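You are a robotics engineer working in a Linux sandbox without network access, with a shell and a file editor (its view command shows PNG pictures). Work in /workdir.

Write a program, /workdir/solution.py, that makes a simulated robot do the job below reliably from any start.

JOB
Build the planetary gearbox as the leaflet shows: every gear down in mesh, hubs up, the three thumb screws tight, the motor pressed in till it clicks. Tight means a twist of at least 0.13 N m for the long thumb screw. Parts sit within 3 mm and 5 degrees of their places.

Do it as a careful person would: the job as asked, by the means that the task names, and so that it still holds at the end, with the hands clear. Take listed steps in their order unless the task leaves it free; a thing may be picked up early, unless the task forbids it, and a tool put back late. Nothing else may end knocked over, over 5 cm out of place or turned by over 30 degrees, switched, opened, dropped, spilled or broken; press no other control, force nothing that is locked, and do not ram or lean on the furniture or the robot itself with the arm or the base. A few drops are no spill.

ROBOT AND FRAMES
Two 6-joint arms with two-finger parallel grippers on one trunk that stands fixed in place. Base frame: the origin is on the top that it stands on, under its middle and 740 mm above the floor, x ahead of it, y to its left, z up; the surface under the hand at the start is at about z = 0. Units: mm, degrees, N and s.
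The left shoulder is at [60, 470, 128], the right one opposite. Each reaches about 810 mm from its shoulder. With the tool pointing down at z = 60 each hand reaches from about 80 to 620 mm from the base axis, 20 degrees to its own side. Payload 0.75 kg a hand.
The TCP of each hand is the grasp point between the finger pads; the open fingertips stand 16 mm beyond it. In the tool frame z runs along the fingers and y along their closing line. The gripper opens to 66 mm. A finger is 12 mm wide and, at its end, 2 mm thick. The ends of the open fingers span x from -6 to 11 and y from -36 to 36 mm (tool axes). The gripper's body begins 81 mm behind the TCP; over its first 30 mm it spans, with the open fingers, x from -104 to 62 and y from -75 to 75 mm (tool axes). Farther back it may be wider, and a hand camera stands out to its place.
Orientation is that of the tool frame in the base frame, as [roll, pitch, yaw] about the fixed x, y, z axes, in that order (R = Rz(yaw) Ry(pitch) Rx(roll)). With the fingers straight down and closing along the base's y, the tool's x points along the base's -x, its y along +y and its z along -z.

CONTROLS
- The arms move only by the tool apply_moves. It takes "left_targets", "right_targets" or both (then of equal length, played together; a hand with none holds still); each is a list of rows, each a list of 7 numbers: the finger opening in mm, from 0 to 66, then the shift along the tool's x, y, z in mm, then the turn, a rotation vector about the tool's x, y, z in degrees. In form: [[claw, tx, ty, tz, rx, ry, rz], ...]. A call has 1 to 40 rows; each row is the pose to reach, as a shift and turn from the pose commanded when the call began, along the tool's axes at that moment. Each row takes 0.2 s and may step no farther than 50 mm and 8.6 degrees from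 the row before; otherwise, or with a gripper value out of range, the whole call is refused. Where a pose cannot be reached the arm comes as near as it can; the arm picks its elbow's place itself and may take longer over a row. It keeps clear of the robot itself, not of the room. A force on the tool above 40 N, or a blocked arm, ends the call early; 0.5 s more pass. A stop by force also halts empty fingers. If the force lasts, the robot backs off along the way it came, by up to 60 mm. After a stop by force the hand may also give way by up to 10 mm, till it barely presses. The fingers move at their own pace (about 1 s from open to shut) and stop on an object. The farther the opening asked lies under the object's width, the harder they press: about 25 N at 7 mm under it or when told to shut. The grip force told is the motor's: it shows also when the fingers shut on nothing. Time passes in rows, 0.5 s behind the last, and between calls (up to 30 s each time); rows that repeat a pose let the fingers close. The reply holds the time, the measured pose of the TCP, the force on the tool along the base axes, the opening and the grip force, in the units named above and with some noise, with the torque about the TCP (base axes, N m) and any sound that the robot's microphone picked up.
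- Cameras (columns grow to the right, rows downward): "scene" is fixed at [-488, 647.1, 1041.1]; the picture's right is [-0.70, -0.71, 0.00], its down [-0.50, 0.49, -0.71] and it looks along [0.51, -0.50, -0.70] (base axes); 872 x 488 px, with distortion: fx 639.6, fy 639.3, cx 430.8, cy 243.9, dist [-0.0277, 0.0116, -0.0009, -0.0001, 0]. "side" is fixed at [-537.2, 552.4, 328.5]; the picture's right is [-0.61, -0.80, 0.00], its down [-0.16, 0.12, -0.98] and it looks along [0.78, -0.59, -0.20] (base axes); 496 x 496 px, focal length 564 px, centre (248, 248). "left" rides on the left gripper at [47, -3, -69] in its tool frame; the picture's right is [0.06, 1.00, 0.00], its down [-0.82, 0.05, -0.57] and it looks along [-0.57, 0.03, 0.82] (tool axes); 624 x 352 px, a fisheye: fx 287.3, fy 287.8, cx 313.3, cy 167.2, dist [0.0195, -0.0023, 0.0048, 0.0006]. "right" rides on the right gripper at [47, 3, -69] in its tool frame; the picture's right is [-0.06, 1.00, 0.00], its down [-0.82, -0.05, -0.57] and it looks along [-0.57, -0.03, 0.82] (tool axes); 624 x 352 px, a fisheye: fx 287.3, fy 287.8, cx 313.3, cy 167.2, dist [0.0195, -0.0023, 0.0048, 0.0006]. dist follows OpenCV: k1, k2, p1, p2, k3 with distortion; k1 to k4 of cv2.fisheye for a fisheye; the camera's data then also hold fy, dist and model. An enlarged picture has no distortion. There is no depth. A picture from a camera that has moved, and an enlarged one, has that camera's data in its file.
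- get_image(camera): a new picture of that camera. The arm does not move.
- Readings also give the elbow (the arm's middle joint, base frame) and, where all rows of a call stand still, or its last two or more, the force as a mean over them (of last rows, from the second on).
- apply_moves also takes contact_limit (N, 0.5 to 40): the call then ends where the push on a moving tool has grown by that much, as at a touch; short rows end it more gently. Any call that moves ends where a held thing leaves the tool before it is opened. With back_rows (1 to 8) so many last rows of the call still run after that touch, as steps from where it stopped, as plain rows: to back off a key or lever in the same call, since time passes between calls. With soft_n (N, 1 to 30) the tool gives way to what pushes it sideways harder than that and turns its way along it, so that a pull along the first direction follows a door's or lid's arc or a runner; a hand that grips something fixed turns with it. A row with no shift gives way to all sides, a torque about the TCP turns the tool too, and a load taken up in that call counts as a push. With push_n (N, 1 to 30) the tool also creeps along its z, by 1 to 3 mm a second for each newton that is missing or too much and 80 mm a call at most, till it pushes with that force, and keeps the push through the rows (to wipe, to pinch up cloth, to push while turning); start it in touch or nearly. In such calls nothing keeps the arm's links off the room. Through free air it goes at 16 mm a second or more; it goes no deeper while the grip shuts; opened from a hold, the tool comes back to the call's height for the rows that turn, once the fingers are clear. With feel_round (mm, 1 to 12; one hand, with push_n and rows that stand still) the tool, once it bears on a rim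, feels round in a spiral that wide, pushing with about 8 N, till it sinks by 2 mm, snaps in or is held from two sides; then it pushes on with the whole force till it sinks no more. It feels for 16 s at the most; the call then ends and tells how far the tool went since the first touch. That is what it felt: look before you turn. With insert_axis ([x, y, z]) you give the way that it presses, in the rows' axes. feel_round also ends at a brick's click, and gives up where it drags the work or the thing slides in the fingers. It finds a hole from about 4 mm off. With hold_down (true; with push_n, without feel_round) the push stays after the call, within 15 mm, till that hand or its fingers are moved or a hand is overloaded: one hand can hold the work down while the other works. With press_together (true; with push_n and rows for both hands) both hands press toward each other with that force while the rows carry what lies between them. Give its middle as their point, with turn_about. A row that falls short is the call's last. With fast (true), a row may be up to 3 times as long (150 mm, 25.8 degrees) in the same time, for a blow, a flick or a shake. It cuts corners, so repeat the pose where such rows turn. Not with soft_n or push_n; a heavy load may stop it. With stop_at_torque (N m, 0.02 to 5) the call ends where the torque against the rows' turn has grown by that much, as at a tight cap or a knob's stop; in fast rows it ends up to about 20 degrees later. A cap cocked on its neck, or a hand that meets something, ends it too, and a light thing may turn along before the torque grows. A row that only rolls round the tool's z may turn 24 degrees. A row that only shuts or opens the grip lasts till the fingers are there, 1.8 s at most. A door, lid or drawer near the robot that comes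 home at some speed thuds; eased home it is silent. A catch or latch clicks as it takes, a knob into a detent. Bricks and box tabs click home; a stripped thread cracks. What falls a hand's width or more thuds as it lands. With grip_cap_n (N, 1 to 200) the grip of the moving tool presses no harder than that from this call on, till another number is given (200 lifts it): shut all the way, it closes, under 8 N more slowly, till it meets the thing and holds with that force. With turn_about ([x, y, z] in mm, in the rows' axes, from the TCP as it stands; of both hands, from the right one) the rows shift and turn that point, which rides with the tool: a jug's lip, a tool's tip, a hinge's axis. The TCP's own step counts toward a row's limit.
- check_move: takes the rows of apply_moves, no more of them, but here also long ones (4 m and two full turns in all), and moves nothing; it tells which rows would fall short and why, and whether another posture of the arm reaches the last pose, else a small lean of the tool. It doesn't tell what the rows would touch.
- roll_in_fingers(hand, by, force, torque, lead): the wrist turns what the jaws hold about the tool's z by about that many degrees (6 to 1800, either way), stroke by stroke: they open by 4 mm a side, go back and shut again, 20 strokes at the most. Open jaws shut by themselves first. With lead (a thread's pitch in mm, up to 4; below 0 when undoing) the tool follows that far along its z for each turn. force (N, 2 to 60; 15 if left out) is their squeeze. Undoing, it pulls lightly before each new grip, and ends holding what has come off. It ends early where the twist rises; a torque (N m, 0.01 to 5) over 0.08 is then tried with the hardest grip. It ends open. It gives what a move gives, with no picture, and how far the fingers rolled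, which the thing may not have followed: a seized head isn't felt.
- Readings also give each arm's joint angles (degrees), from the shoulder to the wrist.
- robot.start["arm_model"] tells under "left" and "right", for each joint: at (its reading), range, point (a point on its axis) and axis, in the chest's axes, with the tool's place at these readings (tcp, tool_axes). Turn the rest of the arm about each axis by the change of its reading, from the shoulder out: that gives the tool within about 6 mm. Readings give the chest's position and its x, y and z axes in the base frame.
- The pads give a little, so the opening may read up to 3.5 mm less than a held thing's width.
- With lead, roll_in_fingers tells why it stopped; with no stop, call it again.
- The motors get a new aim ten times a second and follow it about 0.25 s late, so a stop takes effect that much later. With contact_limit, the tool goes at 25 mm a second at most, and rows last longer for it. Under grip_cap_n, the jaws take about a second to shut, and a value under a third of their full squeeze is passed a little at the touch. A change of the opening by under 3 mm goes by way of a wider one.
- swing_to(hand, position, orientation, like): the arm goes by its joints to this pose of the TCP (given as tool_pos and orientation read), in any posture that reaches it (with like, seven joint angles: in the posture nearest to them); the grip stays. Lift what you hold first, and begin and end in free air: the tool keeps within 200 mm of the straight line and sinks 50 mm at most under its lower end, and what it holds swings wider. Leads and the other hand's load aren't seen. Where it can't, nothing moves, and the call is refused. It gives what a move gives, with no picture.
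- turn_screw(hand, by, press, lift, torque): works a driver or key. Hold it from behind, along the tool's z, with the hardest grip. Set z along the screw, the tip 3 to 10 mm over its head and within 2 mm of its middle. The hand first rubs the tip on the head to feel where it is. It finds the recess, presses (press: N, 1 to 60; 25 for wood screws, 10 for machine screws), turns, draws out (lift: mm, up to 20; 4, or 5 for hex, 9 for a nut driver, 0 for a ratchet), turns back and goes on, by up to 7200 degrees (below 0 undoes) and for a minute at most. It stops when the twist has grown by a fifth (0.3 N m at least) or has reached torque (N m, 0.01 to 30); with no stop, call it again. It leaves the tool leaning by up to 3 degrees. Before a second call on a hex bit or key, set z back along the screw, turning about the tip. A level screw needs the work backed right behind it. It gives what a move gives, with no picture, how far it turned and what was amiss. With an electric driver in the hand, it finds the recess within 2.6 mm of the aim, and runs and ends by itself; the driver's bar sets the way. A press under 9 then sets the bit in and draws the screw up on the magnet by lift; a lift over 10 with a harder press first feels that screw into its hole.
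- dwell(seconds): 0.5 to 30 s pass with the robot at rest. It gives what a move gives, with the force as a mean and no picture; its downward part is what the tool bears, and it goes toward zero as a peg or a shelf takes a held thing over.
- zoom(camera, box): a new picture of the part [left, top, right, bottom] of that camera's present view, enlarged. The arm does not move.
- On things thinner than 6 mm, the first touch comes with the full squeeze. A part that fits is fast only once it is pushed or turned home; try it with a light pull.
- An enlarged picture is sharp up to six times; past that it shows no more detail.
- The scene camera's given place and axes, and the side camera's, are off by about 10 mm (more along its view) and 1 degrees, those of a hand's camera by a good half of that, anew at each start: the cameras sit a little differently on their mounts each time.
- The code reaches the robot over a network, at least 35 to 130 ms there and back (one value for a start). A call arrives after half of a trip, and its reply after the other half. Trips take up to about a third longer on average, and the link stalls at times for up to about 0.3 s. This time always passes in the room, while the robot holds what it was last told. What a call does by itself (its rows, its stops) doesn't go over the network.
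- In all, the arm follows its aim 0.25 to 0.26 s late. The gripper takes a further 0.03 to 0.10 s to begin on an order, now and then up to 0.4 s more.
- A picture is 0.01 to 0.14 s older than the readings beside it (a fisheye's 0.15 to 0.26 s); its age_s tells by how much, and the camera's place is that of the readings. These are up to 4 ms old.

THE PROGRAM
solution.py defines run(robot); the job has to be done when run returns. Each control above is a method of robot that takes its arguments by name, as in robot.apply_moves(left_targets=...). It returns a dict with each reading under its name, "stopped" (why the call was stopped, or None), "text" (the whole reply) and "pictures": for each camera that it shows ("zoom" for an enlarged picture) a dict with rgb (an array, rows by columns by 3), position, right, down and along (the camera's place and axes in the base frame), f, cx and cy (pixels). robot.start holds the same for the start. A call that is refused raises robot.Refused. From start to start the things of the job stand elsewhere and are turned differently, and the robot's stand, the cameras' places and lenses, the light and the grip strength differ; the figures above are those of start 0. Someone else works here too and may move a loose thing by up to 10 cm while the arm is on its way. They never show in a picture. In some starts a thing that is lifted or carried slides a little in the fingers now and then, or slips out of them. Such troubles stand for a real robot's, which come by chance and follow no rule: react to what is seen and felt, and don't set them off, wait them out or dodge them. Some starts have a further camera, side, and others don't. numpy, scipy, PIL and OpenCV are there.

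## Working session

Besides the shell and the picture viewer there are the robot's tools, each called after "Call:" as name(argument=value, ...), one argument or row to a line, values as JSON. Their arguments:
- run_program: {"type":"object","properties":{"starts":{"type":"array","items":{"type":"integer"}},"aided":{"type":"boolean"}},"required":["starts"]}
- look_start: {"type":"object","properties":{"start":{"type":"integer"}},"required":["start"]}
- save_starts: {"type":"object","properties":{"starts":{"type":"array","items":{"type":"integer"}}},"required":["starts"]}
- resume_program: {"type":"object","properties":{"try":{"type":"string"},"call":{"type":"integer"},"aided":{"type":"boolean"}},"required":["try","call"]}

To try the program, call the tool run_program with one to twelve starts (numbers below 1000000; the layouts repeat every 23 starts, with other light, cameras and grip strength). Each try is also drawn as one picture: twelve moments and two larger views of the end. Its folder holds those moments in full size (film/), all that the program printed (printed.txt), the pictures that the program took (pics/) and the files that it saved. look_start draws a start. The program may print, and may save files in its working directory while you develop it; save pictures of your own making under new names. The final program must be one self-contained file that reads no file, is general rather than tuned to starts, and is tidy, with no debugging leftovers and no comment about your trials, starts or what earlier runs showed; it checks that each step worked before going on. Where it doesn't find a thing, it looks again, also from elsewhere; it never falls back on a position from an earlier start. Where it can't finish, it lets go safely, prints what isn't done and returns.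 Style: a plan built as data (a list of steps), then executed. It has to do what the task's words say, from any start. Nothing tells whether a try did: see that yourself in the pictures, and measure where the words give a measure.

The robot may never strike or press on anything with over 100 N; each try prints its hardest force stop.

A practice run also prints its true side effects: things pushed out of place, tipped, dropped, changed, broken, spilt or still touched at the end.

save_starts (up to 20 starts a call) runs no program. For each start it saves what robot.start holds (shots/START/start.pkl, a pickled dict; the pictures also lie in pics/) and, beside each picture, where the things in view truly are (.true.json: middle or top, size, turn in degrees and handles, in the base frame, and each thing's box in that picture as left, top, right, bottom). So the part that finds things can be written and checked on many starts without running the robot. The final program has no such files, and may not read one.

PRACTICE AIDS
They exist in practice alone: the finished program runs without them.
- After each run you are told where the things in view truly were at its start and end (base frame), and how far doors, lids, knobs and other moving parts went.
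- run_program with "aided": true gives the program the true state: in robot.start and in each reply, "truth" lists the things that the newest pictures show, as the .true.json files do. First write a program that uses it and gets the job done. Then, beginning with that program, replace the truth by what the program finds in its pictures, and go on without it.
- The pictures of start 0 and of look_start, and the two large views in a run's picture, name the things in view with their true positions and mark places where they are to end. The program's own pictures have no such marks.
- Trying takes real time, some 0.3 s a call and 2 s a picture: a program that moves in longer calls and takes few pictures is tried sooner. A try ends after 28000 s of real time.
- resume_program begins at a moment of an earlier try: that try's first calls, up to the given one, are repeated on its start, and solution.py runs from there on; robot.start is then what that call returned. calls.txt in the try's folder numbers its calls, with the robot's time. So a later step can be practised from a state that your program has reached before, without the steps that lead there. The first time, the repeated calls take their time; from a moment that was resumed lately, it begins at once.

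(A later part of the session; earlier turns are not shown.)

```bash
cd /workdir; cat src/30_view.py src/40_belief.py
```

```text
# ---------------------------------------------------------------- fitting models to a picture

@dataclass
class Fit:
    """A part's pose in the camera's frame, with what the picture tells about a small motion of the part."""
    T: np.ndarray
    information: np.ndarray
    score: float
    count: int

    def beats(self, least):
        return self.count >= 30 and self.score > least


class View:
    """One undistorted picture, with its edge and colour maps."""

    def __init__(self, picture):
        self.f, self.centre = picture["f"], np.array([picture["cx"], picture["cy"]])
        self.rgb = picture["rgb"].astype(np.float32)
        self.size = np.array(self.rgb.shape[1::-1])
        self.tensor = self._edge_tensor(self.rgb)
        self._coarse, self._colours = {}, {}

    @staticmethod
    def _edge_tensor(rgb, blur=0.9):
        """Gradients of brightness and colour, scaled so that a faint but clear edge has a strength near one."""
        smooth = cv2.GaussianBlur(rgb, (0, 0), blur)
        level = cv2.GaussianBlur(rgb.mean(2), (0, 0), 8) + 25
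        mix = np.float32([[0.33, 0.34, 0.33], [0.5, -0.5, 0], [0.25, 0.25, -0.5]])
        channels = smooth @ mix.T
        gx, gy = (cv2.Scharr(channels, -1, *d, scale=1 / 32) / level[..., None] for d in ((1, 0), (0, 1)))
        tensor = np.dstack([(gx * gx).sum(2), (gx * gy).sum(2), (gy * gy).sum(2)])
        grain = math.sqrt(np.median(tensor[::3, ::3, 0] + tensor[::3, ::3, 2]))
        return tensor / max(2.5 * grain, 0.012) ** 2

    @staticmethod
    def _across(tensor, nx, ny):
        """The strength of an edge across the direction (nx, ny), and the share of the gradient in it."""
        along = tensor[..., 0] * nx * nx + 2 * tensor[..., 1] * nx * ny + tensor[..., 2] * ny * ny
        along = np.maximum(along, 0)
        return np.sqrt(along), along / (tensor[..., 0] + tensor[..., 2] + 1e-9)

    def coarse(self, step):
        """For eight directions, how much of an edge lies near each pixel of the picture shrunk by the step."""
        if step not in self._coarse:
            small = cv2.resize(self.rgb, None, fx=1 / step, fy=1 / step, interpolation=cv2.INTER_AREA)
            tensor, maps = self._edge_tensor(small, 0.5), []
            for a in np.arange(8) * math.pi / 8:
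                strength, share = self._across(tensor, math.cos(a), math.sin(a))
                maps.append(cv2.GaussianBlur(strength / (strength + 2.5) * share ** 4, (0, 0), 0.8))
            self._coarse[step] = np.array(maps, np.float32)
        return self._coarse[step]

    def colour(self, name):
        """Where the picture shows that colour, from 0 to 1."""
        if name not in self._colours:
            hue, saturation, value = cv2.split(cv2.cvtColor(cv2.GaussianBlur(self.rgb, (0, 0), 1) / 255, cv2.COLOR_RGB2HSV))
            self._colours[name] = COLOURS[name](hue, saturation, value).astype(np.float32)
        return self._colours[name]

    def project(self, points):
        return points[..., :2] / np.maximum(points[..., 2:], 1.0) * self.f + self.centre

    def inside(self, pixels, border=3):
        return ((pixels > border) & (pixels < self.size - 1 - border)).all(-1)

    def ray(self, pixel):
        return np.r_[(np.asarray(pixel) - self.centre) / self.f, 1.0]

    def unhidden(self, shape, T, points, others, margin=0.5):
        """Which of the shape's points neither it nor the other things (shape, pose) hide."""
        clear = ~shape.hides(points, inv(T)[:3, 3], -0.12)
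        for other, place, *grown in others:
            back = inv(place)
            clear[clear] = ~other.hides(carry(back @ T, points[clear]), back[:3, 3], grown[0] if grown else margin)
        return clear

    def normals(self, T, points, tangents):
        """Pixels and unit normals of edge points, and how long a unit of their tangents appears."""
        inner = carry(T, points)
        pixels = self.project(inner)
        along = (self.project(inner + 0.1 * tangents @ T[:3, :3].T) - pixels) * inner[:, 2:] / (0.1 * self.f)
        length = norm(along, axis=1) + 1e-9
        return pixels, np.c_[-along[:, 1], along[:, 0]] / length[:, None], length

    def samples(self, shape, T, others, border=3):
        """The edge points of the shape that show in the picture: their indices, the points and the tangents."""
        points, tangents = shape.edges(inv(T)[:3, 3])
        pixels, _, length = self.normals(T, points, tangents)
        keep = np.flatnonzero(self.inside(pixels, border) & (length > 0.2) & (carry(T, points)[:, 2] > 20))
        keep = keep[self.unhidden(shape, T, points[keep], others)]
        return keep, points[keep], tangents[keep]

    def candidates(self, pixels, normals, reach):
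        """The edges along each normal: their offsets in pixels and their weights."""
        steps = np.arange(-reach - 1, reach + 1.1, 0.7)
        spots = pixels[:, None] + steps[:, None] * normals[:, None]
        side = np.c_[normals[:, 1], -normals[:, 0]][:, None]
        tensor = sum(cv2.remap(self.tensor, (spots + k * side).astype(np.float32), None, cv2.INTER_LINEAR)
                     for k in (-1.2, 0, 1.2)) / 3
        strength, share = self._across(tensor, normals[:, :1], normals[:, 1:])
        before, here, after = strength[:, :-2], strength[:, 1:-1], strength[:, 2:]
        weight = ((here > before) & (here >= after)) * here ** 2 / (here ** 2 + 1.5) * share[:, 1:-1] ** 4
        weight *= 0.75 + 0.25 * here / (here + 6)
        offset = steps[1:-1] + 0.35 * (before - after) / np.minimum(before - 2 * here + after, -1e-9)
        best = np.argsort(-weight, axis=1)[:, :max(3, int(reach) // 2 + 1)]
        return np.take_along_axis(offset, best, 1).clip(-99, 99), np.take_along_axis(weight, best, 1)

    def slopes(self, T, points, normals):
        """How far each point moves along its normal (pixels) for a small motion of the part in its own frame."""
        inner = carry(T, points)
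        depth = inner[:, 2:]
        push = np.c_[normals, -(normals * inner[:, :2]).sum(1, keepdims=True) / depth] * self.f / depth @ T[:3, :3]
        return np.c_[push, np.cross(points, push)]

    def fit(self, shape, T, covariance, others=(), start=None, reaches=(9, 4, 3)):
        """Draws the model onto the edges. T and the covariance (of a motion in the part's frame) are the prior."""
        prior, stiffness = T, inv(covariance)
        T = T if start is None else start
        information, score, points = np.zeros((6, 6)), 0.0, ()
        for reach in reaches:
            _, points, tangents = self.samples(shape, T, others)
            if len(points) < 12:
                return Fit(T, np.zeros((6, 6)), 0.0, len(points))
            pixels, normals, _ = self.normals(T, points, tangents)
            offset, weight = self.candidates(pixels, normals, reach)
            J = self.slopes(T, points, normals)
            base = untwist(inv(prior) @ T)
            worth = min(1.0, 150 / len(points))
            moves = self._starts(J, covariance, reach) if reach > 4 else np.zeros((1, 6))
            for width in np.geomspace(max(reach / 4, 1.0), 0.8, 7):
                miss = offset - (moves @ J.T)[..., None]
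                near = weight * np.exp(-0.5 * (miss / width) ** 2)
                total = near.sum(2)
                trust = worth / (total + 0.15) / (1.2 * width) ** 2
                H = np.einsum("kn,ni,nj->kij", trust * total, J, J, optimize=True)
                pull = (trust * (near * miss).sum(2)) @ J - (base + moves) @ stiffness
                moves = moves + np.linalg.solve(H + stiffness, pull[..., None])[..., 0]
            scores = (weight * np.exp(-0.5 * (offset - (moves @ J.T)[..., None]) ** 2)).max(2).mean(1)
            cost = 0.5 * ((base + moves) @ stiffness * (base + moves)).sum(1)
            best = np.argmax(scores - 0.004 * cost)
            T, information, score = T @ twist(moves[best]), H[best], scores[best]
        return Fit(T, information, float(score), len(points))

    @staticmethod
    def _starts(J, covariance, reach, count=20):
        """First guesses, spread over the motions that the prior allows and that stay within the reach."""
        allowed = inv(inv(covariance) + J.T @ J / len(J) / (0.3 * reach) ** 2)
        draws = np.random.default_rng(0).standard_normal((count, 6)) @ np.linalg.cholesky((allowed + allowed.T) / 2).T
        return np.vstack([np.zeros(6), draws, -draws])

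    def slide(self, shape, guesses, reach, others=(), step=2, keep=3):
        """Slides each guessed pose over the picture by up to the reach (pixels); gives the best matches."""
        r = max(1, int(reach / step))
        maps = np.pad(self.coarse(step), ((0, 0), (2 * r + 2, 2 * r + 2), (2 * r + 2, 2 * r + 2)))
        found = []
        for T in guesses:
            _, points, tangents = self.samples(shape, T, others, border=-reach)
            if len(points) < 12:
                continue
            thin = max(1, len(points) // 220)
            pixels, normals, _ = self.normals(T, points[::thin], tangents[::thin])
            bins = np.rint(np.arctan2(normals[:, 1], normals[:, 0]) * 8 / math.pi).astype(int) % 8
            cells = np.rint((pixels + 0.5) / step - 0.5).astype(int) + r + 2
            cells = cells.clip(0, np.array(maps.shape[:0:-1]) - 2 * r - 1)
            total = sum(maps[b, y:y + 2 * r + 1, x:x + 2 * r + 1] for b, (x, y) in zip(bins, cells)) / len(bins)
            middle = carry(T, points.mean(0))
            for _ in range(2):
                y, x = np.unravel_index(total.argmax(), total.shape)
                shift = np.r_[(np.array([x, y]) - r) * step * middle[2] / self.f, 0]
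                found.append((float(total[y, x]), pose(p=shift) @ T))
                total[max(0, y - 3):y + 4, max(0, x - 3):x + 4] = 0
        return [T for _, T in sorted(found, key=lambda item: -item[0])[:keep]]

    def locate(self, shape, T, covariance, others=()):
        """Fits the model where the prior allows it to be, after a coarse search if that is a wide region."""
        middle = shape.points.mean(0)
        size = norm(shape.points - middle, axis=1).mean()
        seen = carry(T, middle)
        if seen[2] < 30:
            return Fit(T, np.zeros((6, 6)), 0.0, 0)
        pixels = size * self.f / seen[2]
        move = adjoint(pose(T[:3, :3]) @ pose(p=-middle))[:3]
        shifts, ray = move @ covariance @ move.T, seen / norm(seen)
        across = np.eye(3) - np.outer(ray, ray)
        reach = 3 * math.sqrt(np.linalg.eigvalsh(across @ shifts @ across)[-1]) * self.f / seen[2]
        depth = min(0.2, 2.5 * math.sqrt(ray @ shifts @ ray) / norm(seen))
        spin = min(2.5 * math.sqrt(covariance[5, 5]), math.radians(shape.period) / 2)
        if max(reach, pixels * depth, pixels * spin) < 10:
            return self.fit(shape, T, covariance, others)
        step = int(np.clip(round(pixels / 45), 1, 4))
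        grain = 3.0 * step / pixels
        spins = np.linspace(-spin, spin, 2 * round(spin / min(grain, math.radians(shape.period or 360) / 5)) + 1)
        scales = np.linspace(-depth, depth, 2 * round(depth / grain) + 1)
        guesses = [pose(p=seen * (scale - scales.mean())) @ T @ pose(turn([0, 0, a - spins.mean()]))
                   for a in spins for scale in scales]
        starts = self.slide(shape, guesses, min(max(reach, 3 * step), 220), others, step, keep=5)
        fits = [self.fit(shape, T, covariance, others, G, reaches=(12, 7, 4, 3)) for G in starts]
        return max(fits, key=lambda fit: fit.score, default=Fit(T, np.zeros((6, 6)), 0.0, 0))

    def painted_share(self, shape, T, others):
        """The share of the shape's visible spots that show its colour."""
        if not shape.colour:
            return 1.0
        pixels = self.project(carry(T, shape.paint))
        x, y = pixels[self.inside(pixels) & self.unhidden(shape, T, shape.paint, others)].round().astype(int).T
        return float(self.colour(shape.colour)[y, x].mean()) if len(x) > 2 else 1.0

    def spot(self, camera, outline, level, most, taken=()):
        """Where an outline may lie at that height, off the things (shape, pose) that are taken: a list of
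        (score, x, y, yaw), from a map of one pixel a millimetre."""
        free = np.ones(self.rgb.shape[:2], np.float32)
        for shape, T in taken:
            corners = cv2.convexHull(self.project(carry(T, shape.points)).clip(-9999, 9999).astype(np.int32))
            cv2.fillConvexPoly(free, corners, 0)
            cv2.polylines(free, [corners], True, 0, 5)
        side, pad = 520, 62
        middle = camera[:3, 3] + camera[:3, 2] * (level - camera[2, 3]) / camera[2, 2]
        corner = middle[:2] - side / 2
        lens = np.array([[self.f, 0, self.centre[0]], [0, self.f, self.centre[1]], [0, 0, 1]])
        H = lens @ inv(camera)[:3] @ np.array([[1, 0, corner[0]], [0, 1, corner[1]], [0, 0, level], [0, 0, 1]])
        rgb = cv2.warpPerspective(cv2.GaussianBlur(self.rgb, (0, 0), 0.7), H, (side, side),
                                  flags=cv2.INTER_LINEAR | cv2.WARP_INVERSE_MAP, borderMode=cv2.BORDER_REFLECT)
        shown = cv2.warpPerspective(free, H, (side, side), flags=cv2.WARP_INVERSE_MAP)
        plan = View({"rgb": rgb, "f": 1, "cx": 0, "cy": 0})
        widen = np.ones((3, 3) if norm(outline.points, axis=1).max() > 20 else (1, 1))
        maps = np.pad([cv2.dilate(m, widen) * shown for m in plan.coarse(1)], ((0, 0), (pad, pad), (pad, pad)))

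        def mean_at(layers, points):
            return sum(m[y:y + side, x:x + side] for m, (x, y) in zip(layers, np.rint(points[:, :2]).astype(int) + pad)) / len(points)

        yaws, scores = np.arange(0, max(outline.period, 1), 6), []
        for yaw in yaws:
            tangents = carry(flat(yaw=yaw), outline.tangents)
            bins = np.rint(np.arctan2(tangents[:, 0], -tangents[:, 1]) * 8 / math.pi).astype(int) % 8
            scores.append(mean_at((maps[b] for b in bins), carry(flat(yaw=yaw), outline.points)))
        best, found = np.max(scores, axis=0), []
        if outline.colour:
            best *= mean_at(itertools.repeat(np.pad(plan.colour(outline.colour) * shown, pad)), outline.paint)
        for _ in range(most):
            y, x = np.unravel_index(best.argmax(), best.shape)
            found.append((float(best[y, x]), *(corner + (x, y)), float(yaws[np.argmax([s[y, x] for s in scores])])))
            cv2.circle(best, (int(x), int(y)), 16, 0, -1)
        return found

# ---------------------------------------------------------------- what is believed of the world

class Belief:
    """A Kalman filter over a tree of frames: the arms with their errors, the cameras and the parts."""

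    def __init__(self):
        self.nodes, self.P = [], np.zeros((0, 0))

    def enter(self, node, covariance):
        node.slots = slice(len(self.P), len(self.P) + len(covariance))
        self.nodes.append(node)
        self.P = block_diag(self.P, covariance)

    def between(self, frame, node):
        """The node's pose in the frame (None: the base), and how its small motions follow from the state's."""
        if frame is None:
            return node.place(), node.slopes()
        T = inv(frame.place()) @ node.place()
        return T, node.slopes() - adjoint(inv(T)) @ frame.slopes()

    def doubt(self, frame, node):
        A = self.between(frame, node)[1]
        return A @ self.P @ A.T

    def learn(self, frame, node, fit, noise):
        """Takes in a fit that was made with this belief, widened by the noise, as its prior."""
        moved = np.zeros(len(self.P))
        for _ in range(3):
            T, A = self.between(frame, node)
            total = self.P @ A.T @ np.linalg.solve(A @ self.P @ A.T + noise, untwist(inv(T) @ fit.T) + A @ moved)
            for other in self.nodes:
                other.shift((total - moved)[other.slots])
            moved = total
        link = self.P @ A.T
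        self.P = self.P - link @ np.linalg.solve(np.eye(6) + fit.information @ (A @ link + noise), fit.information) @ link.T
        self.P = (self.P + self.P.T) / 2

    def assume(self, frame, node, T, covariance):
        """Takes in that the node lies at that pose in the frame."""
        now, prior, information = self.between(frame, node)[0], self.doubt(frame, node), inv(covariance)
        best = now @ twist(prior @ np.linalg.solve(prior + covariance, untwist(inv(now) @ T)))
        self.learn(frame, node, Fit(best, information, 1.0, 0), 1e-12 * np.eye(6))


class Node:
    """A frame that is fixed to its parent, with an uncertain pose."""

    def __init__(self, belief, parent, local, covariance):
        self.belief, self.parent, self.local = belief, parent, local
        belief.enter(self, covariance)

    def place(self):
        return self.parent.place() @ self.local if self.parent else self.local

    def slopes(self):
        A = adjoint(inv(self.local)) @ self.parent.slopes() if self.parent else np.zeros((6, len(self.belief.P)))
        A[:, self.slots] += np.eye(6)
        return A

    def shift(self, change):
        self.local = self.local @ twist(change)

    def loosen(self, covariance, about=(0, 0, 0)):
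        """It may have moved."""
        A = adjoint(pose(p=about))
        self.belief.P[self.slots, self.slots] += A @ covariance @ A.T

    def fade(self, keep, covariance):
        """Forgets all but that share of what was learnt about its departure from the parent."""
        self.local = twist(keep * untwist(self.local))
        self.belief.P[self.slots] *= keep
        self.belief.P[:, self.slots] *= keep
        self.loosen((1 - keep ** 2) * covariance)

    def hang_on(self, parent):
        """From now on it moves with that frame."""
        change = np.eye(len(self.belief.P))
        self.local, change[self.slots] = self.belief.between(parent, self)
        self.parent, self.belief.P = parent, change @ self.belief.P @ change.T


class Part(Node):
    def __init__(self, belief, kind, parent, local, covariance):
        super().__init__(belief, parent, local, covariance)
        self.kind = kind


class Chain:
    """An arm's six joints: its model, its readings, and how far the joints truly stand off these."""

    USED = [0, 1, 3, 4, 5, 6]

    def __init__(self, belief, start, side):
        model, chest = start["arm_model"][side], np.array(start["chest position"])
        axes = np.array(model["axis"])[self.USED]
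        self.axes, self.points = axes / norm(axes, axis=1, keepdims=True), np.array(model["point"])[self.USED] + chest
        self.zero, self.limits = np.radians(model["at"])[self.USED], np.radians(model["range"])[self.USED]
        self.home = pose(Rotation.from_matrix(np.transpose(model["tool_axes"])).as_matrix(), model["tcp"] + chest)
        self.q, self.errors = self.zero, np.zeros(8)
        self.belief, self.parent = belief, Node(belief, None, np.eye(4), spread(0.5, 0.15, 0.01))
        belief.enter(self, np.diag(np.radians([1.5, 0.5, 0.5, 3, 2.5, 3, 0.4, 0.6]) ** 2))

    def forward(self, q):
        """The tool's pose, and its motion in the base frame for a turn of each joint."""
        T, axes, points = np.eye(4), [], []
        for axis, point, angle in zip(self.axes, self.points, q - self.zero):
            axes.append(T[:3, :3] @ axis)
            points.append(carry(T, point))
            R = turn(axis * angle)
            T = T @ pose(R, point - R @ point)
        T = T @ self.home
        return T, np.vstack([np.cross(axes, T[:3, 3] - points).T, np.transpose(axes)])

    def inverse(self, goal, q):
        for _ in range(40):
            T, J = self.forward(q)
            change = np.linalg.lstsq(J, np.r_[goal[:3, 3] - T[:3, 3], turn_vector(goal[:3, :3] @ T[:3, :3].T)], rcond=None)[0]
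            q = q + change / max(1.0, np.abs(change).max() / 0.3)
            if np.abs(change).max() < 1e-5:
                break
        return q

    def levers(self, q):
        """How far the hand's weight acts from each joint, in half metres."""
        return -self.forward(q)[1][2] / 500

    def offsets(self, q):
        """The matrix that turns the errors (a fixed offset a joint, and the sag of two) into angles."""
        return np.c_[np.eye(6), np.diag(self.levers(q))[:, 1:3]]

    def place(self):
        return self.parent.place() @ self.forward(self.q + self.offsets(self.q) @ self.errors)[0]

    def slopes(self):
        T, J = self.forward(self.q + self.offsets(self.q) @ self.errors)
        A = adjoint(inv(T)) @ self.parent.slopes()
        A[:, self.slots] += adjoint(pose(T[:3, :3].T)) @ J @ self.offsets(self.q)
        return A

    def shift(self, change):
        self.errors = self.errors + change

    def readings_for(self, goal, near):
        """The joint readings at which the tool truly has that pose."""
        q = self.inverse(inv(self.parent.place()) @ goal, near)
        return q - self.offsets(q) @ self.errors
```

```bash
cd /workdir; cat src/50_arm.py src/60_cell.py
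```

```text
# ---------------------------------------------------------------- an arm with its gripper and camera

class Trouble(Exception):
    """A step did not work."""


def read_pose(reply, side):
    return pose(Rotation.from_euler("xyz", reply[side + "_orientation"], degrees=True).as_matrix(), reply[side + "_tool_pos"])


def camera_pose(picture):
    axes = np.transpose([picture[key] for key in ("right", "down", "along")])
    return pose(Rotation.from_matrix(axes).as_matrix(), picture["position"])


def between(A, B, step=25.0, degrees=5.5):
    """The poses on the straight way from A to B, without A."""
    spin = turn_vector(B[:3, :3] @ A[:3, :3].T)
    n = max(1, math.ceil(max(norm(B[:3, 3] - A[:3, 3]) / step, math.degrees(norm(spin)) / degrees)))
    return [pose(turn(spin * k) @ A[:3, :3], A[:3, 3] + k * (B[:3, 3] - A[:3, 3])) for k in np.arange(1, n + 1) / n]


def raised(T, height):
    return pose(p=(0, 0, height)) @ T


def tips_at(x, y, z, yaw=0.0, lean=0.0):
    """The tool's pose with the fingers down and their tips at that point; a lean turns the camera's view downward."""
    return flat(x, y, z, yaw) @ pose(turn([0, math.radians(lean), 0])) @ DOWN @ pose(p=-TIP)


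class Arm:
    WRIST = adjoint(pose(p=(0, 0, -200)))
    PLAY = WRIST @ spread(0.25, 0.13, 0.25) @ WRIST.T

    def __init__(self, robot, side, belief):
        self.robot, self.side, self.sign = robot, side, 1 if side == "left" else -1
        self.lens, self.chain = robot.start["pictures"][side], Chain(belief, robot.start, side)
        self.tool = Node(belief, self.chain, np.eye(4), self.PLAY)
        self.fingers = Node(belief, self.tool, np.eye(4), spread(0.1, 0.1, 0.1))
        self.command = self.reading = read_pose(robot.start, side)
        self.mount = inv(self.reading) @ camera_pose(self.lens)
        self.camera = Node(belief, self.tool, self.mount, spread(5, 0.6, 0.6))
        self.opening, self.held, self.pinned = 66.0, None, False
        self.bias, self.heading = np.zeros(6), np.zeros(6)
        self.read(robot.start)

    def read(self, reply):
        self.reply, self.width = reply, reply[self.side + "_width"]
        self.track(read_pose(reply, self.side), np.radians(reply[self.side + "_joint angles"])[Chain.USED])

    def track(self, reading, joints):
        moved = untwist(inv(self.reading) @ reading)
        self.reading, self.chain.q = reading, self.chain.inverse(reading, joints)
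        self.tool.fade(math.exp(-0.02 - norm(moved[:3]) / 80 - norm(moved[3:]) / 0.3), self.PLAY)

    def place(self):
        return self.tool.place()

    def joints_for(self, goal, near=None):
        return self.chain.readings_for(goal @ inv(self.tool.local), self.chain.q if near is None else near)

    def lead(self, q):
        """How far the motors' aim must lie ahead of the joints, against weight and friction."""
        load = max(0.35, self.chain.levers(q)[1])
        weight, friction = np.array([0, -1.15 * load, -0.38, 0, 0, 0]), np.array([0.1, 0.85 * load, 0.23, 0.2, 0.15, 0.08])
        return np.radians(weight + friction * self.heading) + self.bias

    def rows(self, commands):
        steps = [untwist(inv(self.command) @ C) for C in commands]
        return {self.side + "_targets": [[self.opening, *v[:3].tolist(), *np.degrees(v[3:]).tolist()] for v in steps]}

    def send(self, commands, **options):
        """Gives the motors these aims, in as few calls as can be."""
        commands = [C for A, B in zip([self.command, *commands], commands) for C in between(A, B, 48, 8.3)]
        for first in range(0, len(commands), 40):
            batch = commands[first:first + 40]
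            self.read(self.robot.apply_moves(**self.rows(batch), **options))
            self.command = batch[-1]
            fault = self.reply["stopped"] or next((v for k, v in self.reply.items() if "out of reach" in k), None)
            if fault:
                self.command, self.pinned = self.reading, False
                raise Trouble(f"the {self.side} arm did not get through: {fault}")

    def follow(self, goals, rest=0):
        """Takes the tool through these true poses."""
        q, commands = self.chain.q, []
        for goal in goals:
            q, before = self.joints_for(goal, q), q
            self.heading = np.where(np.abs(q - before) > math.radians(0.02), np.sign(q - before), self.heading)
            commands.append(self.chain.forward(q + self.lead(q))[0])
        self.send(commands + commands[-1:] * rest)

    def move(self, goal, rest=0, step=25.0):
        self.follow(between(self.place(), goal, step), rest)

    def swing(self, goal):
        """Goes there by the joints, which also tells anew what the motors aim at."""
        self.heading, self.bias = np.zeros(6), np.zeros(6)
        q = self.joints_for(goal)
        self.command = self.chain.forward(q + self.lead(q))[0]
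        angles = Rotation.from_matrix(self.command[:3, :3]).as_euler("xyz", degrees=True)
        self.read(self.robot.swing_to(hand=self.side, position=self.command[:3, 3].tolist(), orientation=angles.tolist(),
                                      like=np.degrees(np.insert(q, 2, 0)).tolist()))
        self.pinned = True

    def miss(self, goal, point=TIP):
        """How far that point of the tool is from where the goal puts it."""
        return carry(self.place(), point) - carry(goal, point)

    def arrive(self, goal, point, rest):
        """Brings that point of the tool straight down onto its goal. A slight swivel about it keeps all joints
        sliding, so that their friction is the same each time and the miss can be learnt."""
        spot = carry(goal, point)
        outward = (spot - self.chain.points[0]) * (1, 1, 0)
        start = pose(turn(outward / norm(outward) * math.radians(1.3)), spot + (0, 0, 12)) @ pose(p=-spot) @ goal
        self.follow([*between(self.place(), start), start, *between(start, goal, 4.5)], rest)
        miss = self.joints_for(goal) - self.chain.q
        self.bias = np.clip(self.bias + np.interp(norm(self.miss(goal)), (1.5, 4), (0.35, 0.9)) * miss, -0.04, 0.04)

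    def settle(self, goal, tolerance, point=TIP, height=1.5, tries=12, rest=2):
        """Arrives again and again till the miss is small, asking a little less each time."""
        for attempt in range(tries):
            self.arrive(goal, point, rest)
            miss = self.miss(goal, point) / (1 + 0.12 * attempt)
            if norm(miss[:2]) < tolerance and abs(miss[2]) < height:
                return

    def sink(self, depth, step=3.0, rest=1):
        """Goes on straight down from where the tool is, with the motors' aim as far ahead as it is now."""
        q, start = self.chain.q, self.place()
        ahead = self.chain.inverse(self.command, q) - q
        commands = [self.chain.forward(self.joints_for(goal) + ahead)[0] for goal in between(start, raised(start, -depth), step)]
        self.send(commands + commands[-1:] * rest)

    def grip(self, opening, rest=1):
        self.opening = float(np.clip(opening, 0, 66))
        self.send([self.command] * (1 + rest))

    def reaches(self, goals):
        """Whether the arm can go through these poses without meeting its limits or the robot."""
        q, commands = self.chain.q, []
        for goal in goals:
            q = self.joints_for(goal, q)
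            if (np.abs(q - self.chain.limits.mean(1)) > np.ptp(self.chain.limits, axis=1) / 2 - 0.1).any():
                return False
            commands.append(self.chain.forward(q)[0])
        return not any("fall short" in key for key in self.robot.check_move(**self.rows(commands)))

    def picture(self, points, margin=1.1):
        """An enlarged picture that holds these points of the base frame."""
        seen = carry(inv(self.camera.place()), points)
        seen = seen[:, :2] / np.maximum(seen[:, 2:], 10)
        (u, v), half = (seen.max(0) + seen.min(0)) / 2, np.clip(margin * np.ptp(seen, axis=0).max() / 2, 0.19, 0.8)
        u, v = np.clip(u, half - 1.3, 1.3 - half), np.clip(v, -0.55, 0.55)
        lens = np.array([[self.lens["f"], 0, self.lens["cx"]], [0, self.lens["fy"], self.lens["cy"]], [0, 0, 1]])
        left, middle, right = cv2.fisheye.distortPoints(np.array([[[u - half, v], [u, v], [u + half, v]]]), lens,
                                                        np.array(self.lens["dist"], float))[0]
        rows, columns = self.lens["rgb"].shape[:2]
        y = float(np.clip((left[1] + 2 * middle[1] + right[1]) / 4, 11, rows - 11))
        box = [max(0.0, float(left[0])), y - 10, min(float(columns), float(right[0])), y + 10]
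        picture = self.robot.zoom(camera=self.side, box=box)["pictures"]["zoom"]
        self.track(camera_pose(picture) @ inv(self.mount), self.chain.q)
        return View(picture)

# ---------------------------------------------------------------- seeing and getting about

VANTAGES = ((170, 150), (190, 310), (70, 350), (70, 190), (150, 370), (30, 260), (110, 100), (270, 230), (270, 60))
GAUGING = ((0, 0, 134, 0, 0), (0, 30, 114, -70, 0), (10, -40, 104, 35, 12), (0, 110, 154, -50, -10))


def hull(part):
    """Points of the base frame that enclose the part."""
    ring = [polar(part.kind.radius, a) for a in range(0, 360, 30)]
    return carry(part.place(), [[x, y, z] for x, y in ring for z in (0, part.kind.height)])


class Cell:
    """The two arms and all that they know of the table."""

    def __init__(self, robot):
        self.belief = Belief()
        self.arms = {side: Arm(robot, side, self.belief) for side in ("left", "right")}
        self.loose, self.built, self.holders = [], [], []
        self.stand = self.active = None

    # seeing

    def blur(self, frame, node, shape):
        """The errors of a fit that its edges do not show: those of the lens and of the model."""
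        middle = shape.points.mean(0)
        eye = inv(self.belief.between(frame, node)[0])[:3, 3] - middle
        angle = math.degrees(0.08 / norm(shape.points - middle, axis=1).mean())
        noise = spread(0.05 + 0.0003 * norm(eye), angle, angle)
        noise[:3, :3] += 0.003 ** 2 * np.outer(eye, eye)
        return adjoint(pose(p=middle)) @ noise @ adjoint(pose(p=middle)).T

    def screens(self, arm, place, without=None):
        """What may hide a thing at that place from the arm's camera."""
        back = inv(arm.camera.place())
        near = [p for p in self.built + self.loose if norm(p.place()[:2, 3] - place[:2, 3]) < 130]
        things = [(p.kind.shape, back @ p.place(), 0.6) for p in near + [arm.held] if p and p is not without]
        things += [(holder_shape(*p.kind.holder), back @ p.place(), 0.6) for p in near if p in self.loose and p.kind.holder]
        return [(finger_shape(round(arm.width)), back @ arm.place(), 1.5), *things]

    def observe(self, arm, view, part, least=0.33):
        """Fits the part to the picture and learns from it, if it is there. A surprise is put down to the part's moving."""
        shape, others = part.kind.shape, self.screens(arm, part.place(), part)
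        T, noise = self.belief.between(arm.camera, part)[0], self.blur(arm.camera, part, shape)
        doubt = self.belief.doubt(arm.camera, part) + noise
        fit = view.locate(shape, T, doubt, others)
        if not fit.beats(least):
            return False
        change = untwist(inv(T) @ fit.T)
        if change @ np.linalg.solve(doubt, change) > 4.5 ** 2:
            part.loosen(np.diag(change ** 2))
            fit = view.fit(shape, T, doubt + np.diag(change ** 2), others, fit.T)
        self.belief.learn(arm.camera, part, fit, noise)
        return True

    def look(self, arm, part, margin=1.25, least=0.33):
        return self.observe(arm, arm.picture(hull(part), margin), part, least)

    def look_at_work(self, arm):
        """Sees the gearbox anew, and what the hand holds over it."""
        covers = [p for p in self.built if p.kind in (BLUE, GREEN, LID)]
        marks = [p for p in self.built if p.kind in (STAND, RING) or p in covers[-1:]]
        for part in marks[1:]:
            part.loosen(spread(0.07, 0.1, 2 if part.kind in (BLUE, GREEN) else 0.15))
        top = marks[-1].place()[2, 3] + marks[-1].kind.height
        frame = carry(self.stand.place(), [[*polar(60, a), z] for a in range(0, 360, 30) for z in (top - 25, top)])
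        view = arm.picture(frame, 1.0)
        seen = [self.observe(arm, view, part) for part in marks[::-1]]
        return any(seen)

    def spot(self, arm, view, kind):
        """Adds the parts of that kind which the picture shows and which are not yet known."""
        camera = arm.camera.place()
        taken = [(p.kind.shape, inv(camera) @ p.place()) for p in self.built + self.loose]
        for score, x, y, yaw in view.spot(camera, kind.outline, kind.rests + kind.level, self.missing(kind) + 2, taken):
            if self.missing(kind) < 1 or score < (0.18 if kind.shape.colour else 0.3):
                break
            if any(norm(p.place()[:2, 3] - (x, y)) < 14 for p in self.loose):
                continue
            place = flat(x, y, kind.rests, yaw)
            ray = carry(inv(place), camera[:3, 3]) - (0, 0, kind.level)
            doubt = spread(2, 0.7, 120)
            doubt[:3, :3] += 5 ** 2 * np.outer(ray, ray) / ray[2] ** 2
            others = self.screens(arm, place)
            if kind.holder:
                others.append((holder_shape(*kind.holder), inv(camera) @ place, 2))
            fit = view.locate(kind.shape, inv(camera) @ place, doubt, others)
            if fit.beats(0.25) and view.painted_share(kind.shape, fit.T, others) > 0.4:
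                self.loose.append(Part(self.belief, kind, arm.camera, fit.T, doubt * np.r_[np.ones(5), 0.002]))
                self.loose[-1].hang_on(None)
                if not self.look(arm, self.loose[-1], 1.5, 0.4):
                    self.loose.pop()

    def missing(self, kind):
        held = [arm.held for arm in self.arms.values() if arm.held]
        return kind.count - sum(p.kind is kind for p in self.built + self.loose + held)

    def overlook(self, x, y):
        """A wide picture from high over that place."""
        arm = self.arm_at(y)
        arm.opening = 66.0
        self.travel(arm, tips_at(x, y, 195, lean=20), rest=4)
        return arm, arm.picture(carry(arm.camera.place(), [[-0.62, -0.62, 1], [0.62, 0.62, 1]] * np.array(100)), 1.0)

    def scan(self, x, y):
        arm, view = self.overlook(x, y)
        for kind in LOOSE:
            if self.missing(kind) > 0:
                self.spot(arm, view, kind)

    def find(self, kind, near=None):
        """The loose part of that kind that is nearest to the stand; looks round for one if none is known."""
        near = self.stand.place()[:2, 3] if near is None else near
        for x, y in sorted(((x, s * y) for x, y in VANTAGES for s in (1, -1)), key=lambda v: norm(v - near + (40, 0))):
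            if any(p.kind is kind for p in self.loose):
                break
            self.scan(x, y)
        parts = [p for p in self.loose if p.kind is kind]
        if not parts:
            raise Trouble(f"no {kind.name} is to be seen")
        return min(parts, key=lambda p: norm(p.place()[:2, 3] - self.stand.place()[:2, 3]))

    # getting about

    def arm_at(self, y):
        """The arm on that side, with the other one out of its way."""
        arm = self.arms["left" if y > 0 else "right"]
        if self.active not in (None, arm):
            self.park(self.active)
        self.active = arm
        return arm

    def park(self, arm):
        self.travel(arm, tips_at(200, 320 * arm.sign, 205))

    def clear_height(self, arm, T):
        """The height of the TCP at which the hand, at that pose, passes over everything with what it holds."""
        discs = [(carry(T, TIP), arm.opening / 2 + 22), (carry(T, [0, 0, -58]), 115)]
        if arm.held:
            discs.append((carry(T @ arm.held.local, [0, 0, -arm.held.kind.below]), arm.held.kind.radius))
        things = [(p.place()[:3, 3] + (0, 0, p.kind.height), min(p.kind.radius, 60)) for p in self.built + self.loose]
        things += [*self.holders, (np.array([0, 0, 25.0]), 1000)]
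        return T[2, 3] + 16 + max(top[2] - low[2] for low, size in discs for top, radius in things
                                  if norm(top[:2] - low[:2]) < size + radius + 15)

    def travel(self, arm, goal, rest=0):
        """Goes up, across and down to the goal, round the trunk and over all that is known."""
        if not arm.pinned:
            height = max(8.0, self.clear_height(arm, arm.place()) - arm.place()[2, 3])
            arm.send([raised(arm.command, height)])
            arm.swing(raised(arm.place(), 4))
        start = arm.place()
        way = [start, *between(start, goal, 18)]
        least = min(145, norm(start[:2, 3]), norm(goal[:2, 3]))
        way = [pose(p=np.r_[T[:2, 3] * max(0.0, least / norm(T[:2, 3]) - 1), 0]) @ T for T in way]
        run = np.cumsum([0] + [norm(B[:2, 3] - A[:2, 3]) for A, B in zip(way, way[1:])])
        if run[-1] < 12:
            return arm.follow(way[1:], rest)
        needs = np.array([self.clear_height(arm, T) for T in way])
        needs[[0, -1]] = np.maximum(needs[[0, -1]], (start[2, 3], goal[2, 3]))
        rising = np.maximum.accumulate(needs)
        heights = np.minimum(rising, np.maximum.accumulate(needs[::-1])[::-1])
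        heights = (heights[None] - 0.9 * np.abs(run[None] - run[:, None])).max(1)
        way = [raised(T, z - T[2, 3]) for T, z in zip(way, heights)]
        arm.follow([*between(start, way[0], 15), *way, *between(way[-1], goal, 15)], rest)

    # getting to know the robot and the table

    def gauge_camera(self, arm):
        """Finds how the camera sits on the hand, from where it sees the fingers."""
        good = 0
        for opening in (46, 62, 30, 54, 38):
            arm.grip(opening, rest=3)
            shape = finger_shape(opening)
            view = arm.picture(carry(arm.place(), [[3, side * (opening / 2 + 16), 5] for side in (-1, 1)]), 1.2)
            T, noise = self.belief.between(arm.camera, arm.fingers)[0], self.blur(arm.camera, arm.fingers, shape)
            fit = view.locate(shape, T, self.belief.doubt(arm.camera, arm.fingers) + noise)
            if fit.score > 0.5:
                self.belief.learn(arm.camera, arm.fingers, fit, noise)
                good += 1
            if good == 2:
                return
        raise Trouble(f"the {arm.side} camera does not show the fingers")

    def find_stand(self):
        for x, y in ((150, 40), (150, -40), (230, 60), (230, -60)):
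            arm, view = self.overlook(x, y)
            camera = arm.camera.place()
            for _, x, y, _ in view.spot(camera, STAND.outline, STAND.level, 2):
                fit = view.locate(STAND.shape, inv(camera) @ flat(x, y), spread((5, 5, 8), 3, 120), self.screens(arm, camera))
                if fit.score > 0.35:
                    place = camera @ fit.T
                    return Part(self.belief, STAND, None, flat(*place[:2, 3], 0, yaw_of(place)), spread((25, 25, 0.3), 0.05, 5))
        raise Trouble("the stand is not to be seen")

    def gauge_arm(self, arm):
        """Finds how far the joints stand off their readings, from views of the stand in different postures."""
        x, y = self.stand.place()[:2, 3]
        for dx, dy, z, yaw, lean in GAUGING:
            self.travel(arm, tips_at(x + dx, y + arm.sign * dy, z, arm.sign * yaw, lean), rest=4)
            if not self.look(arm, self.stand, 0.9):
                self.stand.loosen(spread((3, 3, 0), 0, 2))

    def survey(self):
        """Gauges the cameras and the arms, and finds the stand and the parts."""
        for arm in self.arms.values():
            arm.swing(tips_at(200, 320 * arm.sign, 205))
            self.gauge_camera(arm)
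        self.stand = self.find_stand()
        self.built.append(self.stand)
        for sign in (self.active.sign, -self.active.sign):
            self.gauge_arm(self.arm_at(sign))
            for x, y in VANTAGES[:4]:
                self.scan(x, sign * y)
```

```bash
cd /workdir; cat src/70_build.py src/80_plan.py; cat dev/x_steps.py dev/tail.py dev/build.py
```

```text
# ---------------------------------------------------------------- picking up and putting in

@dataclass
class Seat:
    """Where a part belongs, in the frame of the part that it sits on."""
    kind: Kind
    on: Kind
    at: tuple
    gates: tuple        # how high over its seat the part is when it meets each thing that guides it
    yaw: float = 0.0
    mesh: int = 0       # how far a gear must be turned for each degree that its carrier stands turned
    slack: float = 1.5  # how high over its seat it may be let go


class Builder(Cell):
    """Moves parts from the table into the gearbox."""

    def last(self, kind):
        return next(p for p in reversed(self.built) if p.kind is kind)

    def poses_in(self, seat):
        """The poses that the part may have in its seat, in the frame of the part under it."""
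        carrier = yaw_of(self.belief.between(self.stand, self.last(seat.on))[0])
        yaw = seat.yaw + wrap(seat.mesh * carrier, 30)
        return [flat(*seat.at, yaw + a) for a in np.arange(0, 359, seat.kind.shape.period or 15)]

    @staticmethod
    def grips(kind):
        """The tool's poses, in the part's frame, at which it can be held."""
        away, z = kind.grip
        angles = range(kind.grip_start, 360, kind.grip_step)
        if away:
            return [tips_at(*polar(away, a), z, a + side) for a in angles for side in (-90, 90)]
        return [tips_at(0, 0, z, a) for a in angles]

    @staticmethod
    def strain(arm, T):
        return wrap(yaw_of(T @ DOWN) + 10 * arm.sign) ** 2

    def choose_grip(self, arm, part, seat):
        """The grip, and the part's turn in its seat, with which the wrist has the least to do."""
        base, options = self.last(seat.on).place(), []
        for grip in self.grips(part.kind):
            put = min((base @ T @ grip for T in self.poses_in(seat)), key=lambda T: self.strain(arm, T))
            options.append((self.strain(arm, part.place() @ grip) + 2 * self.strain(arm, put), grip, put))
        for _, grip, put in sorted(options, key=lambda option: option[0])[:12]:
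            take = part.place() @ grip
            if arm.reaches([raised(take, 60), take]) and arm.reaches([raised(put, seat.gates[0] + 25), put]):
                return grip
        raise Trouble(f"the {part.kind.name} is out of reach")

    def resight(self, arm, part):
        """Sees a loose part anew. One that is gone from its place is forgotten."""
        for doubt in (spread((1, 1, 0.3), 0.3, 1.5), spread((7, 7, 1), 0.5, 20)):
            part.loosen(doubt)
            if self.look(arm, part):
                return
        self.loose.remove(part)
        raise Trouble(f"the {part.kind.name} is no longer where it was")

    def inspect(self, arm):
        """Sees how the part sits in the fingers."""
        part = arm.held
        if arm.width > part.kind.width - 5:
            for doubt in (spread(0.3, 0.6, 0.5), spread(2.5, 5, 6)):
                part.loosen(doubt, about=inv(part.local)[:3] @ np.r_[TIP, 1])
                if self.look(arm, part, 1.1):
                    return
        raise Trouble(f"the {part.kind.name} is not in the fingers")

    def pick(self, part, seat):
        kind, arm = part.kind, self.arm_at(part.place()[1, 3])
        grip, over = self.choose_grip(arm, part, seat), kind.height - kind.grip[1]
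        arm.opening = min(66.0, kind.width + 14)
        self.travel(arm, raised(part.place() @ grip, over + 22), rest=4)
        self.resight(arm, part)
        arm.settle(raised(upright(part.place()) @ grip, over + 2), 1.2, rest=4)
        self.resight(arm, part)
        goal = raised(upright(part.place()) @ grip, 0.4)
        arm.settle(goal, 0.8, height=0.6, tries=6)
        if norm(arm.miss(goal)) > 2.5:
            raise Trouble(f"the fingers did not get round the {kind.name}")
        arm.grip(kind.width - 9)
        self.loose.remove(part)
        if kind.holder:
            self.holders.append((carry(part.place(), (0, 0, kind.holder[1])), kind.holder[0]))
        arm.held = part
        part.hang_on(arm.tool)
        part.loosen(spread((0.7, 0.7, 0.3), 1, 2), about=inv(part.local)[:3] @ np.r_[TIP, 1])
        draw = kind.holder[1] + kind.below if kind.holder else 0
        arm.move(raised(arm.place(), draw + 12), rest=4, step=8)
        self.inspect(arm)
        return arm

    def goal_in(self, arm, seat):
        """The tool's pose at which the held part sits in its seat."""
        base = self.last(seat.on).place()
        return min((base @ T @ inv(arm.held.local) for T in self.poses_in(seat)),
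                   key=lambda T: self.strain(arm, T) + wrap(yaw_of(T @ DOWN) - yaw_of(arm.place() @ DOWN)) ** 2)

    def offset(self, part, seat):
        """How the part stands off its seat: the shift, the tilt and the turn."""
        T = self.belief.between(self.last(seat.on), part)[0]
        period = seat.kind.shape.period
        turned_by = wrap(yaw_of(T) - yaw_of(self.poses_in(seat)[0]), period) if period > 15 else 0.0
        return T[:3, 3] - seat.at, tilt_of(T), turned_by

    def gap(self, part, seat):
        return self.offset(part, seat)[0][2]

    def lower(self, arm, seat):
        """Lowers the held part past one guide after the other, as long as it goes."""
        for depth in [gate - 7 for gate in seat.gates if gate > 12] + [-2.5]:
            arm.sink(self.gap(arm.held, seat) - depth, rest=4 if depth < 0 else 1)
            if depth > 0 and self.gap(arm.held, seat) > depth + 4:
                return

    def insert(self, arm, seat):
        part = arm.held
        for attempt in range(4):
            self.travel(arm, raised(self.goal_in(arm, seat), seat.gates[0] + 9), rest=4)
            self.inspect(arm)
            self.look_at_work(arm)
            arm.settle(raised(self.goal_in(arm, seat), seat.gates[0] + 3), 0.45, part.local[:3, 3])
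            self.lower(arm, seat)
            self.inspect(arm)
            self.look_at_work(arm)
            if self.gap(part, seat) < seat.slack:
                return
        raise Trouble(f"the {seat.kind.name} does not go in")

    def release(self, arm, seat):
        part = arm.held
        part.hang_on(self.last(seat.on))
        arm.held = None
        self.built.append(part)
        arm.grip(part.kind.width + 8)
        arm.move(raised(arm.place(), part.kind.height - part.kind.grip[1] + 14), rest=4, step=6)
        part.loosen(spread(0.7, 1, 1))
        self.look_at_work(arm)
        return part

    def fit_part(self, seat):
        arm = self.pick(self.find(seat.kind), seat)
        self.insert(arm, seat)
        part = self.release(arm, seat)
        if part.kind.radius < 28:
            self.look(arm, part)
        self.offset(part, seat)

# ---------------------------------------------------------------- the plan

SCREW_SEATS = [Seat(SCREW, LID, (*leg, -49.8), (84.4, 53, 28), slack=6) for leg in LEGS]

PLAN = [
    ("the bearing into the stand", Builder.fit_part, Seat(BEARING, STAND, (0, 0, 36.7), (3.4,), slack=2.2)),
    ("the blue carrier into the bearing", Builder.fit_part, Seat(BLUE, STAND, (0, 0, 18.6), (26.3,), 60)),
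    ("the lower ring gear onto the stand", Builder.fit_part, Seat(RING, STAND, (0, 0, 32.2), (3.2,))),
    *[(f"planet gear {n} onto the blue carrier", Builder.fit_part, Seat(PLANET, BLUE, (*pin, 32.8), (15.2,), 15, -3))
      for n, pin in enumerate(PINS, 1)],
    ("the green carrier between the planets", Builder.fit_part, Seat(GREEN, BLUE, (0, 0, 32.8), (8.8,), 0, 3)),
    ("the upper ring gear onto the lower", Builder.fit_part, Seat(RING, STAND, (0, 0, 57.1), (3.2,))),
    *[(f"planet gear {n} onto the green carrier", Builder.fit_part, Seat(PLANET, GREEN, (*pin, 24.8), (15.2,), 15, -3))
      for n, pin in enumerate(PINS, 4)],
    ("the sun gear between the planets", Builder.fit_part, Seat(SUN, GREEN, (0, 0, 24.8), (8.8,), 0, 3)),
    ("the lid onto the ring gears", Builder.fit_part, Seat(LID, STAND, (0, 0, 81.9), (4,))),
    *[(f"thumb screw {n} through the lid", Builder.fit_part, seat) for n, seat in enumerate(SCREW_SEATS, 1)],
]
def run(robot):
    resume = globals().get("RESUME")
    robot = Recorder(robot, int(resume.split("_")[-1][:-4]) if resume else 0)
    try:
        if resume:
            cell, first, _ = load_state(resume, robot)
        else:
            cell, first = Builder(robot), 0
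            cell.survey()
        for index, (title, act, what) in list(enumerate(PLAN))[first:globals().get("LAST", 99)]:
            save_state(cell, index)
            log("=====", index, title)
            act(cell, what)
        save_state(cell, index + 1)
        print("all done")
    except Exception:
        log(traceback.format_exc()); print(locals().get("title"), traceback.format_exc()[-200:])
    finally:
        finish()
    print("cpu", round(time.process_time()))


# ================================================================ development harness
import os, pickle, sys, time, traceback
np.set_printoptions(precision=2, suppress=True, linewidth=200)
DEV = dict(call=0, t=0.0, log=None, overlay=False, n=0, truth=None)


def log(*a):
    if DEV["log"] is None:
        DEV["log"] = open("log.txt", "w")
    print(f"[{DEV['call']} {DEV['t']:.0f}s]", *a, file=DEV["log"], flush=True)


class Recorder:
    def __init__(self, robot, first=0):
        self.robot, self.start, self.Refused = robot, robot.start, robot.Refused
        self.file = open("calls.pkl", "wb")
        DEV["call"] = first
        pickle.dump(("start", first, dict(robot.start)), self.file)

    def __getattr__(self, name):
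        def call(**k):
            try:
                reply = getattr(self.robot, name)(**k)
            except self.Refused as e:
                log("REFUSED", name, e)
                pickle.dump((name, k, str(e)), self.file); self.file.flush()
                raise
            DEV["call"] += 1
            DEV["t"] = reply.get("t", DEV["t"])
            slim = dict(reply)
            slim["pictures"] = {c: {**p, "rgb": cv2.imencode(".png", p["rgb"], [cv2.IMWRITE_PNG_COMPRESSION, 1])[1]} for c, p in reply.get("pictures", {}).items()}
            pickle.dump((name, k, slim), self.file); self.file.flush()
            note(name, k, reply)
            return reply
        return call


def note(name, k, reply):
    odd = {key: v for key, v in reply.items() if not key.startswith(("left_", "right_", "chest")) and key not in ("text", "t", "pictures", "truth") and v and "allow a turn" not in key}
    if odd and name not in ("zoom",):
        log("   *", name, str(odd)[:500])


class Dumper(pickle.Pickler):
    def persistent_id(self, obj):
        if type(obj).__name__ in ("Recorder", "Replay"):
            return "robot"
        if isinstance(obj, (type, Kind)) or callable(obj):
            for name, value in globals().items():
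                if value is obj and (isinstance(obj, Kind) or getattr(obj, "__module__", None) == Kind.__module__):
                    return name


def load_state(path, robot):
    class Loader(pickle.Unpickler):
        def persistent_load(self, name):
            return robot if name == "robot" else globals()[name]
    return Loader(open(path, "rb")).load()


def save_state(cell, index):
    with open(f"state_{index:02d}_{DEV['call']}.pkl", "wb") as f:
        Dumper(f).dump((cell, index, DEV["call"]))


def ypr(T):
    return f"{T[:3, 3]} yaw {yaw_of(T):.1f} tilt {np.degrees(turn_vector(flat(yaw=-yaw_of(T))[:3, :3] @ T[:3, :3]))[:2]}"


def overlay(v, shape, T, others, sc=1.0, gam=.7):
    im = cv2.resize((255 * (v.rgb / v.rgb.max()) ** gam).astype('uint8')[..., ::-1], None, fx=sc, fy=sc, interpolation=cv2.INTER_CUBIC)
    _, P, t = v.samples(shape, T, others)
    if len(P) > 1:
        px, n, _ = v.normals(T, P, t); off, w = v.candidates(px, n, 3); g = (w * np.exp(-.5 * off ** 2)).max(1)
        for p, gg in zip((px + .5) * sc - .5, g):
            cv2.circle(im, (int(p[0] * 8), int(p[1] * 8)), 8, (0, 255, 0) if gg > .35 else (255, 0, 255), -1, cv2.LINE_AA, 3)
    return im


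_locate = View.locate
def locate(self, shape, T, covariance, others=()):
    t0 = time.process_time()
    fit = _locate(self, shape, T, covariance, others)
    name = next((k.name for k in (STAND, *LOOSE) if k.shape is shape), "fingers")
    d = untwist(inv(T) @ fit.T)
    log(f"      fit {name}: {fit.score:.2f} n{fit.count} paint {self.painted_share(shape, fit.T, others):.1f} d {d[:3]} {np.degrees(d[3:])} "
        f"chi {math.sqrt(d @ np.linalg.solve(covariance, d)):.1f} f{self.f:.0f} {time.process_time() - t0:.1f}s")
    if DEV["overlay"] is True or DEV["overlay"] and DEV["overlay"][0] <= DEV["call"] <= DEV["overlay"][1]:
        os.makedirs("ov", exist_ok=True); DEV["n"] += 1
        cv2.imwrite(f"ov/{DEV['call']:04d}_{DEV['n']:03d}_{name.split()[0]}.jpg", overlay(self, shape, fit.T, others))
    return fit
View.locate = locate


def traced(cls, name, after=None):
    plain = getattr(cls, name)
    def call(self, *a, **k):
        try:
            out = plain(self, *a, **k)
        except Trouble as e:
            log("  TROUBLE in", name, ":", e)
            raise
        if after:
            log(" ", name, after(self, out, *a, **k))
        return out
    setattr(cls, name, call)


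def force(arm):
    return np.array(arm.reply.get(arm.side + "_mean force", arm.reply[arm.side + "_contact_force"]))

traced(Arm, "arrive", lambda arm, out, goal, *a, **k: f"  miss {arm.miss(goal)} turn {np.degrees(turn_vector(arm.place()[:3, :3] @ goal[:3, :3].T))} F {force(arm)}")
traced(Arm, "sink", lambda arm, out, depth, *a, **k: f"{depth:.1f} tips {carry(arm.place(), TIP)} F {force(arm)}")
traced(Arm, "grip", lambda arm, out, *a, **k: f"{a} width {arm.width} force {arm.reply[arm.side + '_grip_force']} tips {carry(arm.place(), TIP)} F {force(arm)}")
traced(Cell, "travel", lambda cell, out, arm, goal, *a, **k: f"{arm.side} to {carry(goal, TIP)} yaw {yaw_of(goal @ DOWN):.0f} miss {arm.miss(goal)}")
traced(Cell, "survey", lambda cell, out: "".join(f"\n      {p.kind.name} {ypr(p.place())}" for p in cell.built + cell.loose))
traced(Cell, "gauge_camera", lambda cell, out, arm: f"{untwist(inv(arm.mount) @ arm.camera.local) * [1, 1, 1, 57.3, 57.3, 57.3]}")
traced(Cell, "gauge_arm", lambda cell, out, arm: f"{np.degrees(arm.chain.errors)} cam {untwist(inv(arm.mount) @ arm.camera.local) * [1, 1, 1, 57.3, 57.3, 57.3]} stand {ypr(cell.stand.place())}")


VIEWS = []
_picture = Arm.picture
def picture(self, *a, **k):
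    view = _picture(self, *a, **k)
    view.record = dict(call=DEV["call"], side=self.side, camera=self.camera.place(), tool=self.place(), width=self.width, fits=[],
                       held=self.held.kind.name if self.held else None)
    VIEWS.append(view.record)
    return view
Arm.picture = picture

_observe = Cell.observe
def observe(self, arm, view, part, *a, **k):
    seen = _observe(self, arm, view, part, *a, **k)
    names = {id(kind.shape): kind.name for kind in (STAND, *LOOSE)}
    view.record["fits"].append(dict(kind=part.kind.name, slot=part.slots.start, seen=seen, held=part is arm.held, built=part in self.built,
                                    T=inv(arm.camera.place()) @ part.place(), camera=arm.camera.place(), stand=self.stand.place() if self.stand else None,
                                    others=[(names.get(id(o[0]), "other"), *o[1:]) for o in self.screens(arm, part.place(), part)]))
    return seen
Cell.observe = observe


def finish():
    pickle.dump(VIEWS, open("views.pkl", "wb"))

traced(Builder, "offset", lambda b, out, part, seat: f"{part.kind.name} {out[0]} tilt {out[1]:.1f} turn {out[2]:.1f}")
traced(Builder, "inspect", lambda b, out, arm: f"width {arm.width} tips in part {carry(inv(arm.held.local), TIP)} {ypr(DOWN @ arm.held.local)}")
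traced(Builder, "resight", lambda b, out, arm, part: ypr(part.place()))
"""build.py [final | dev [extra.py ...]]: writes solution.py"""
import sys,glob
text='\n'.join(open(f).read() for f in sorted(glob.glob('/workdir/src/*.py')))
if sys.argv[1]!='final':
    text+=open('/workdir/dev/tail.py').read()+''.join('\n'+open(f).read() for f in sys.argv[2:])
import os
out=os.environ.get('OUT','/workdir/solution.py')
compile(text,out,'exec'); open(out,'w').write(text); print(out,len(text.splitlines()),'lines')
```

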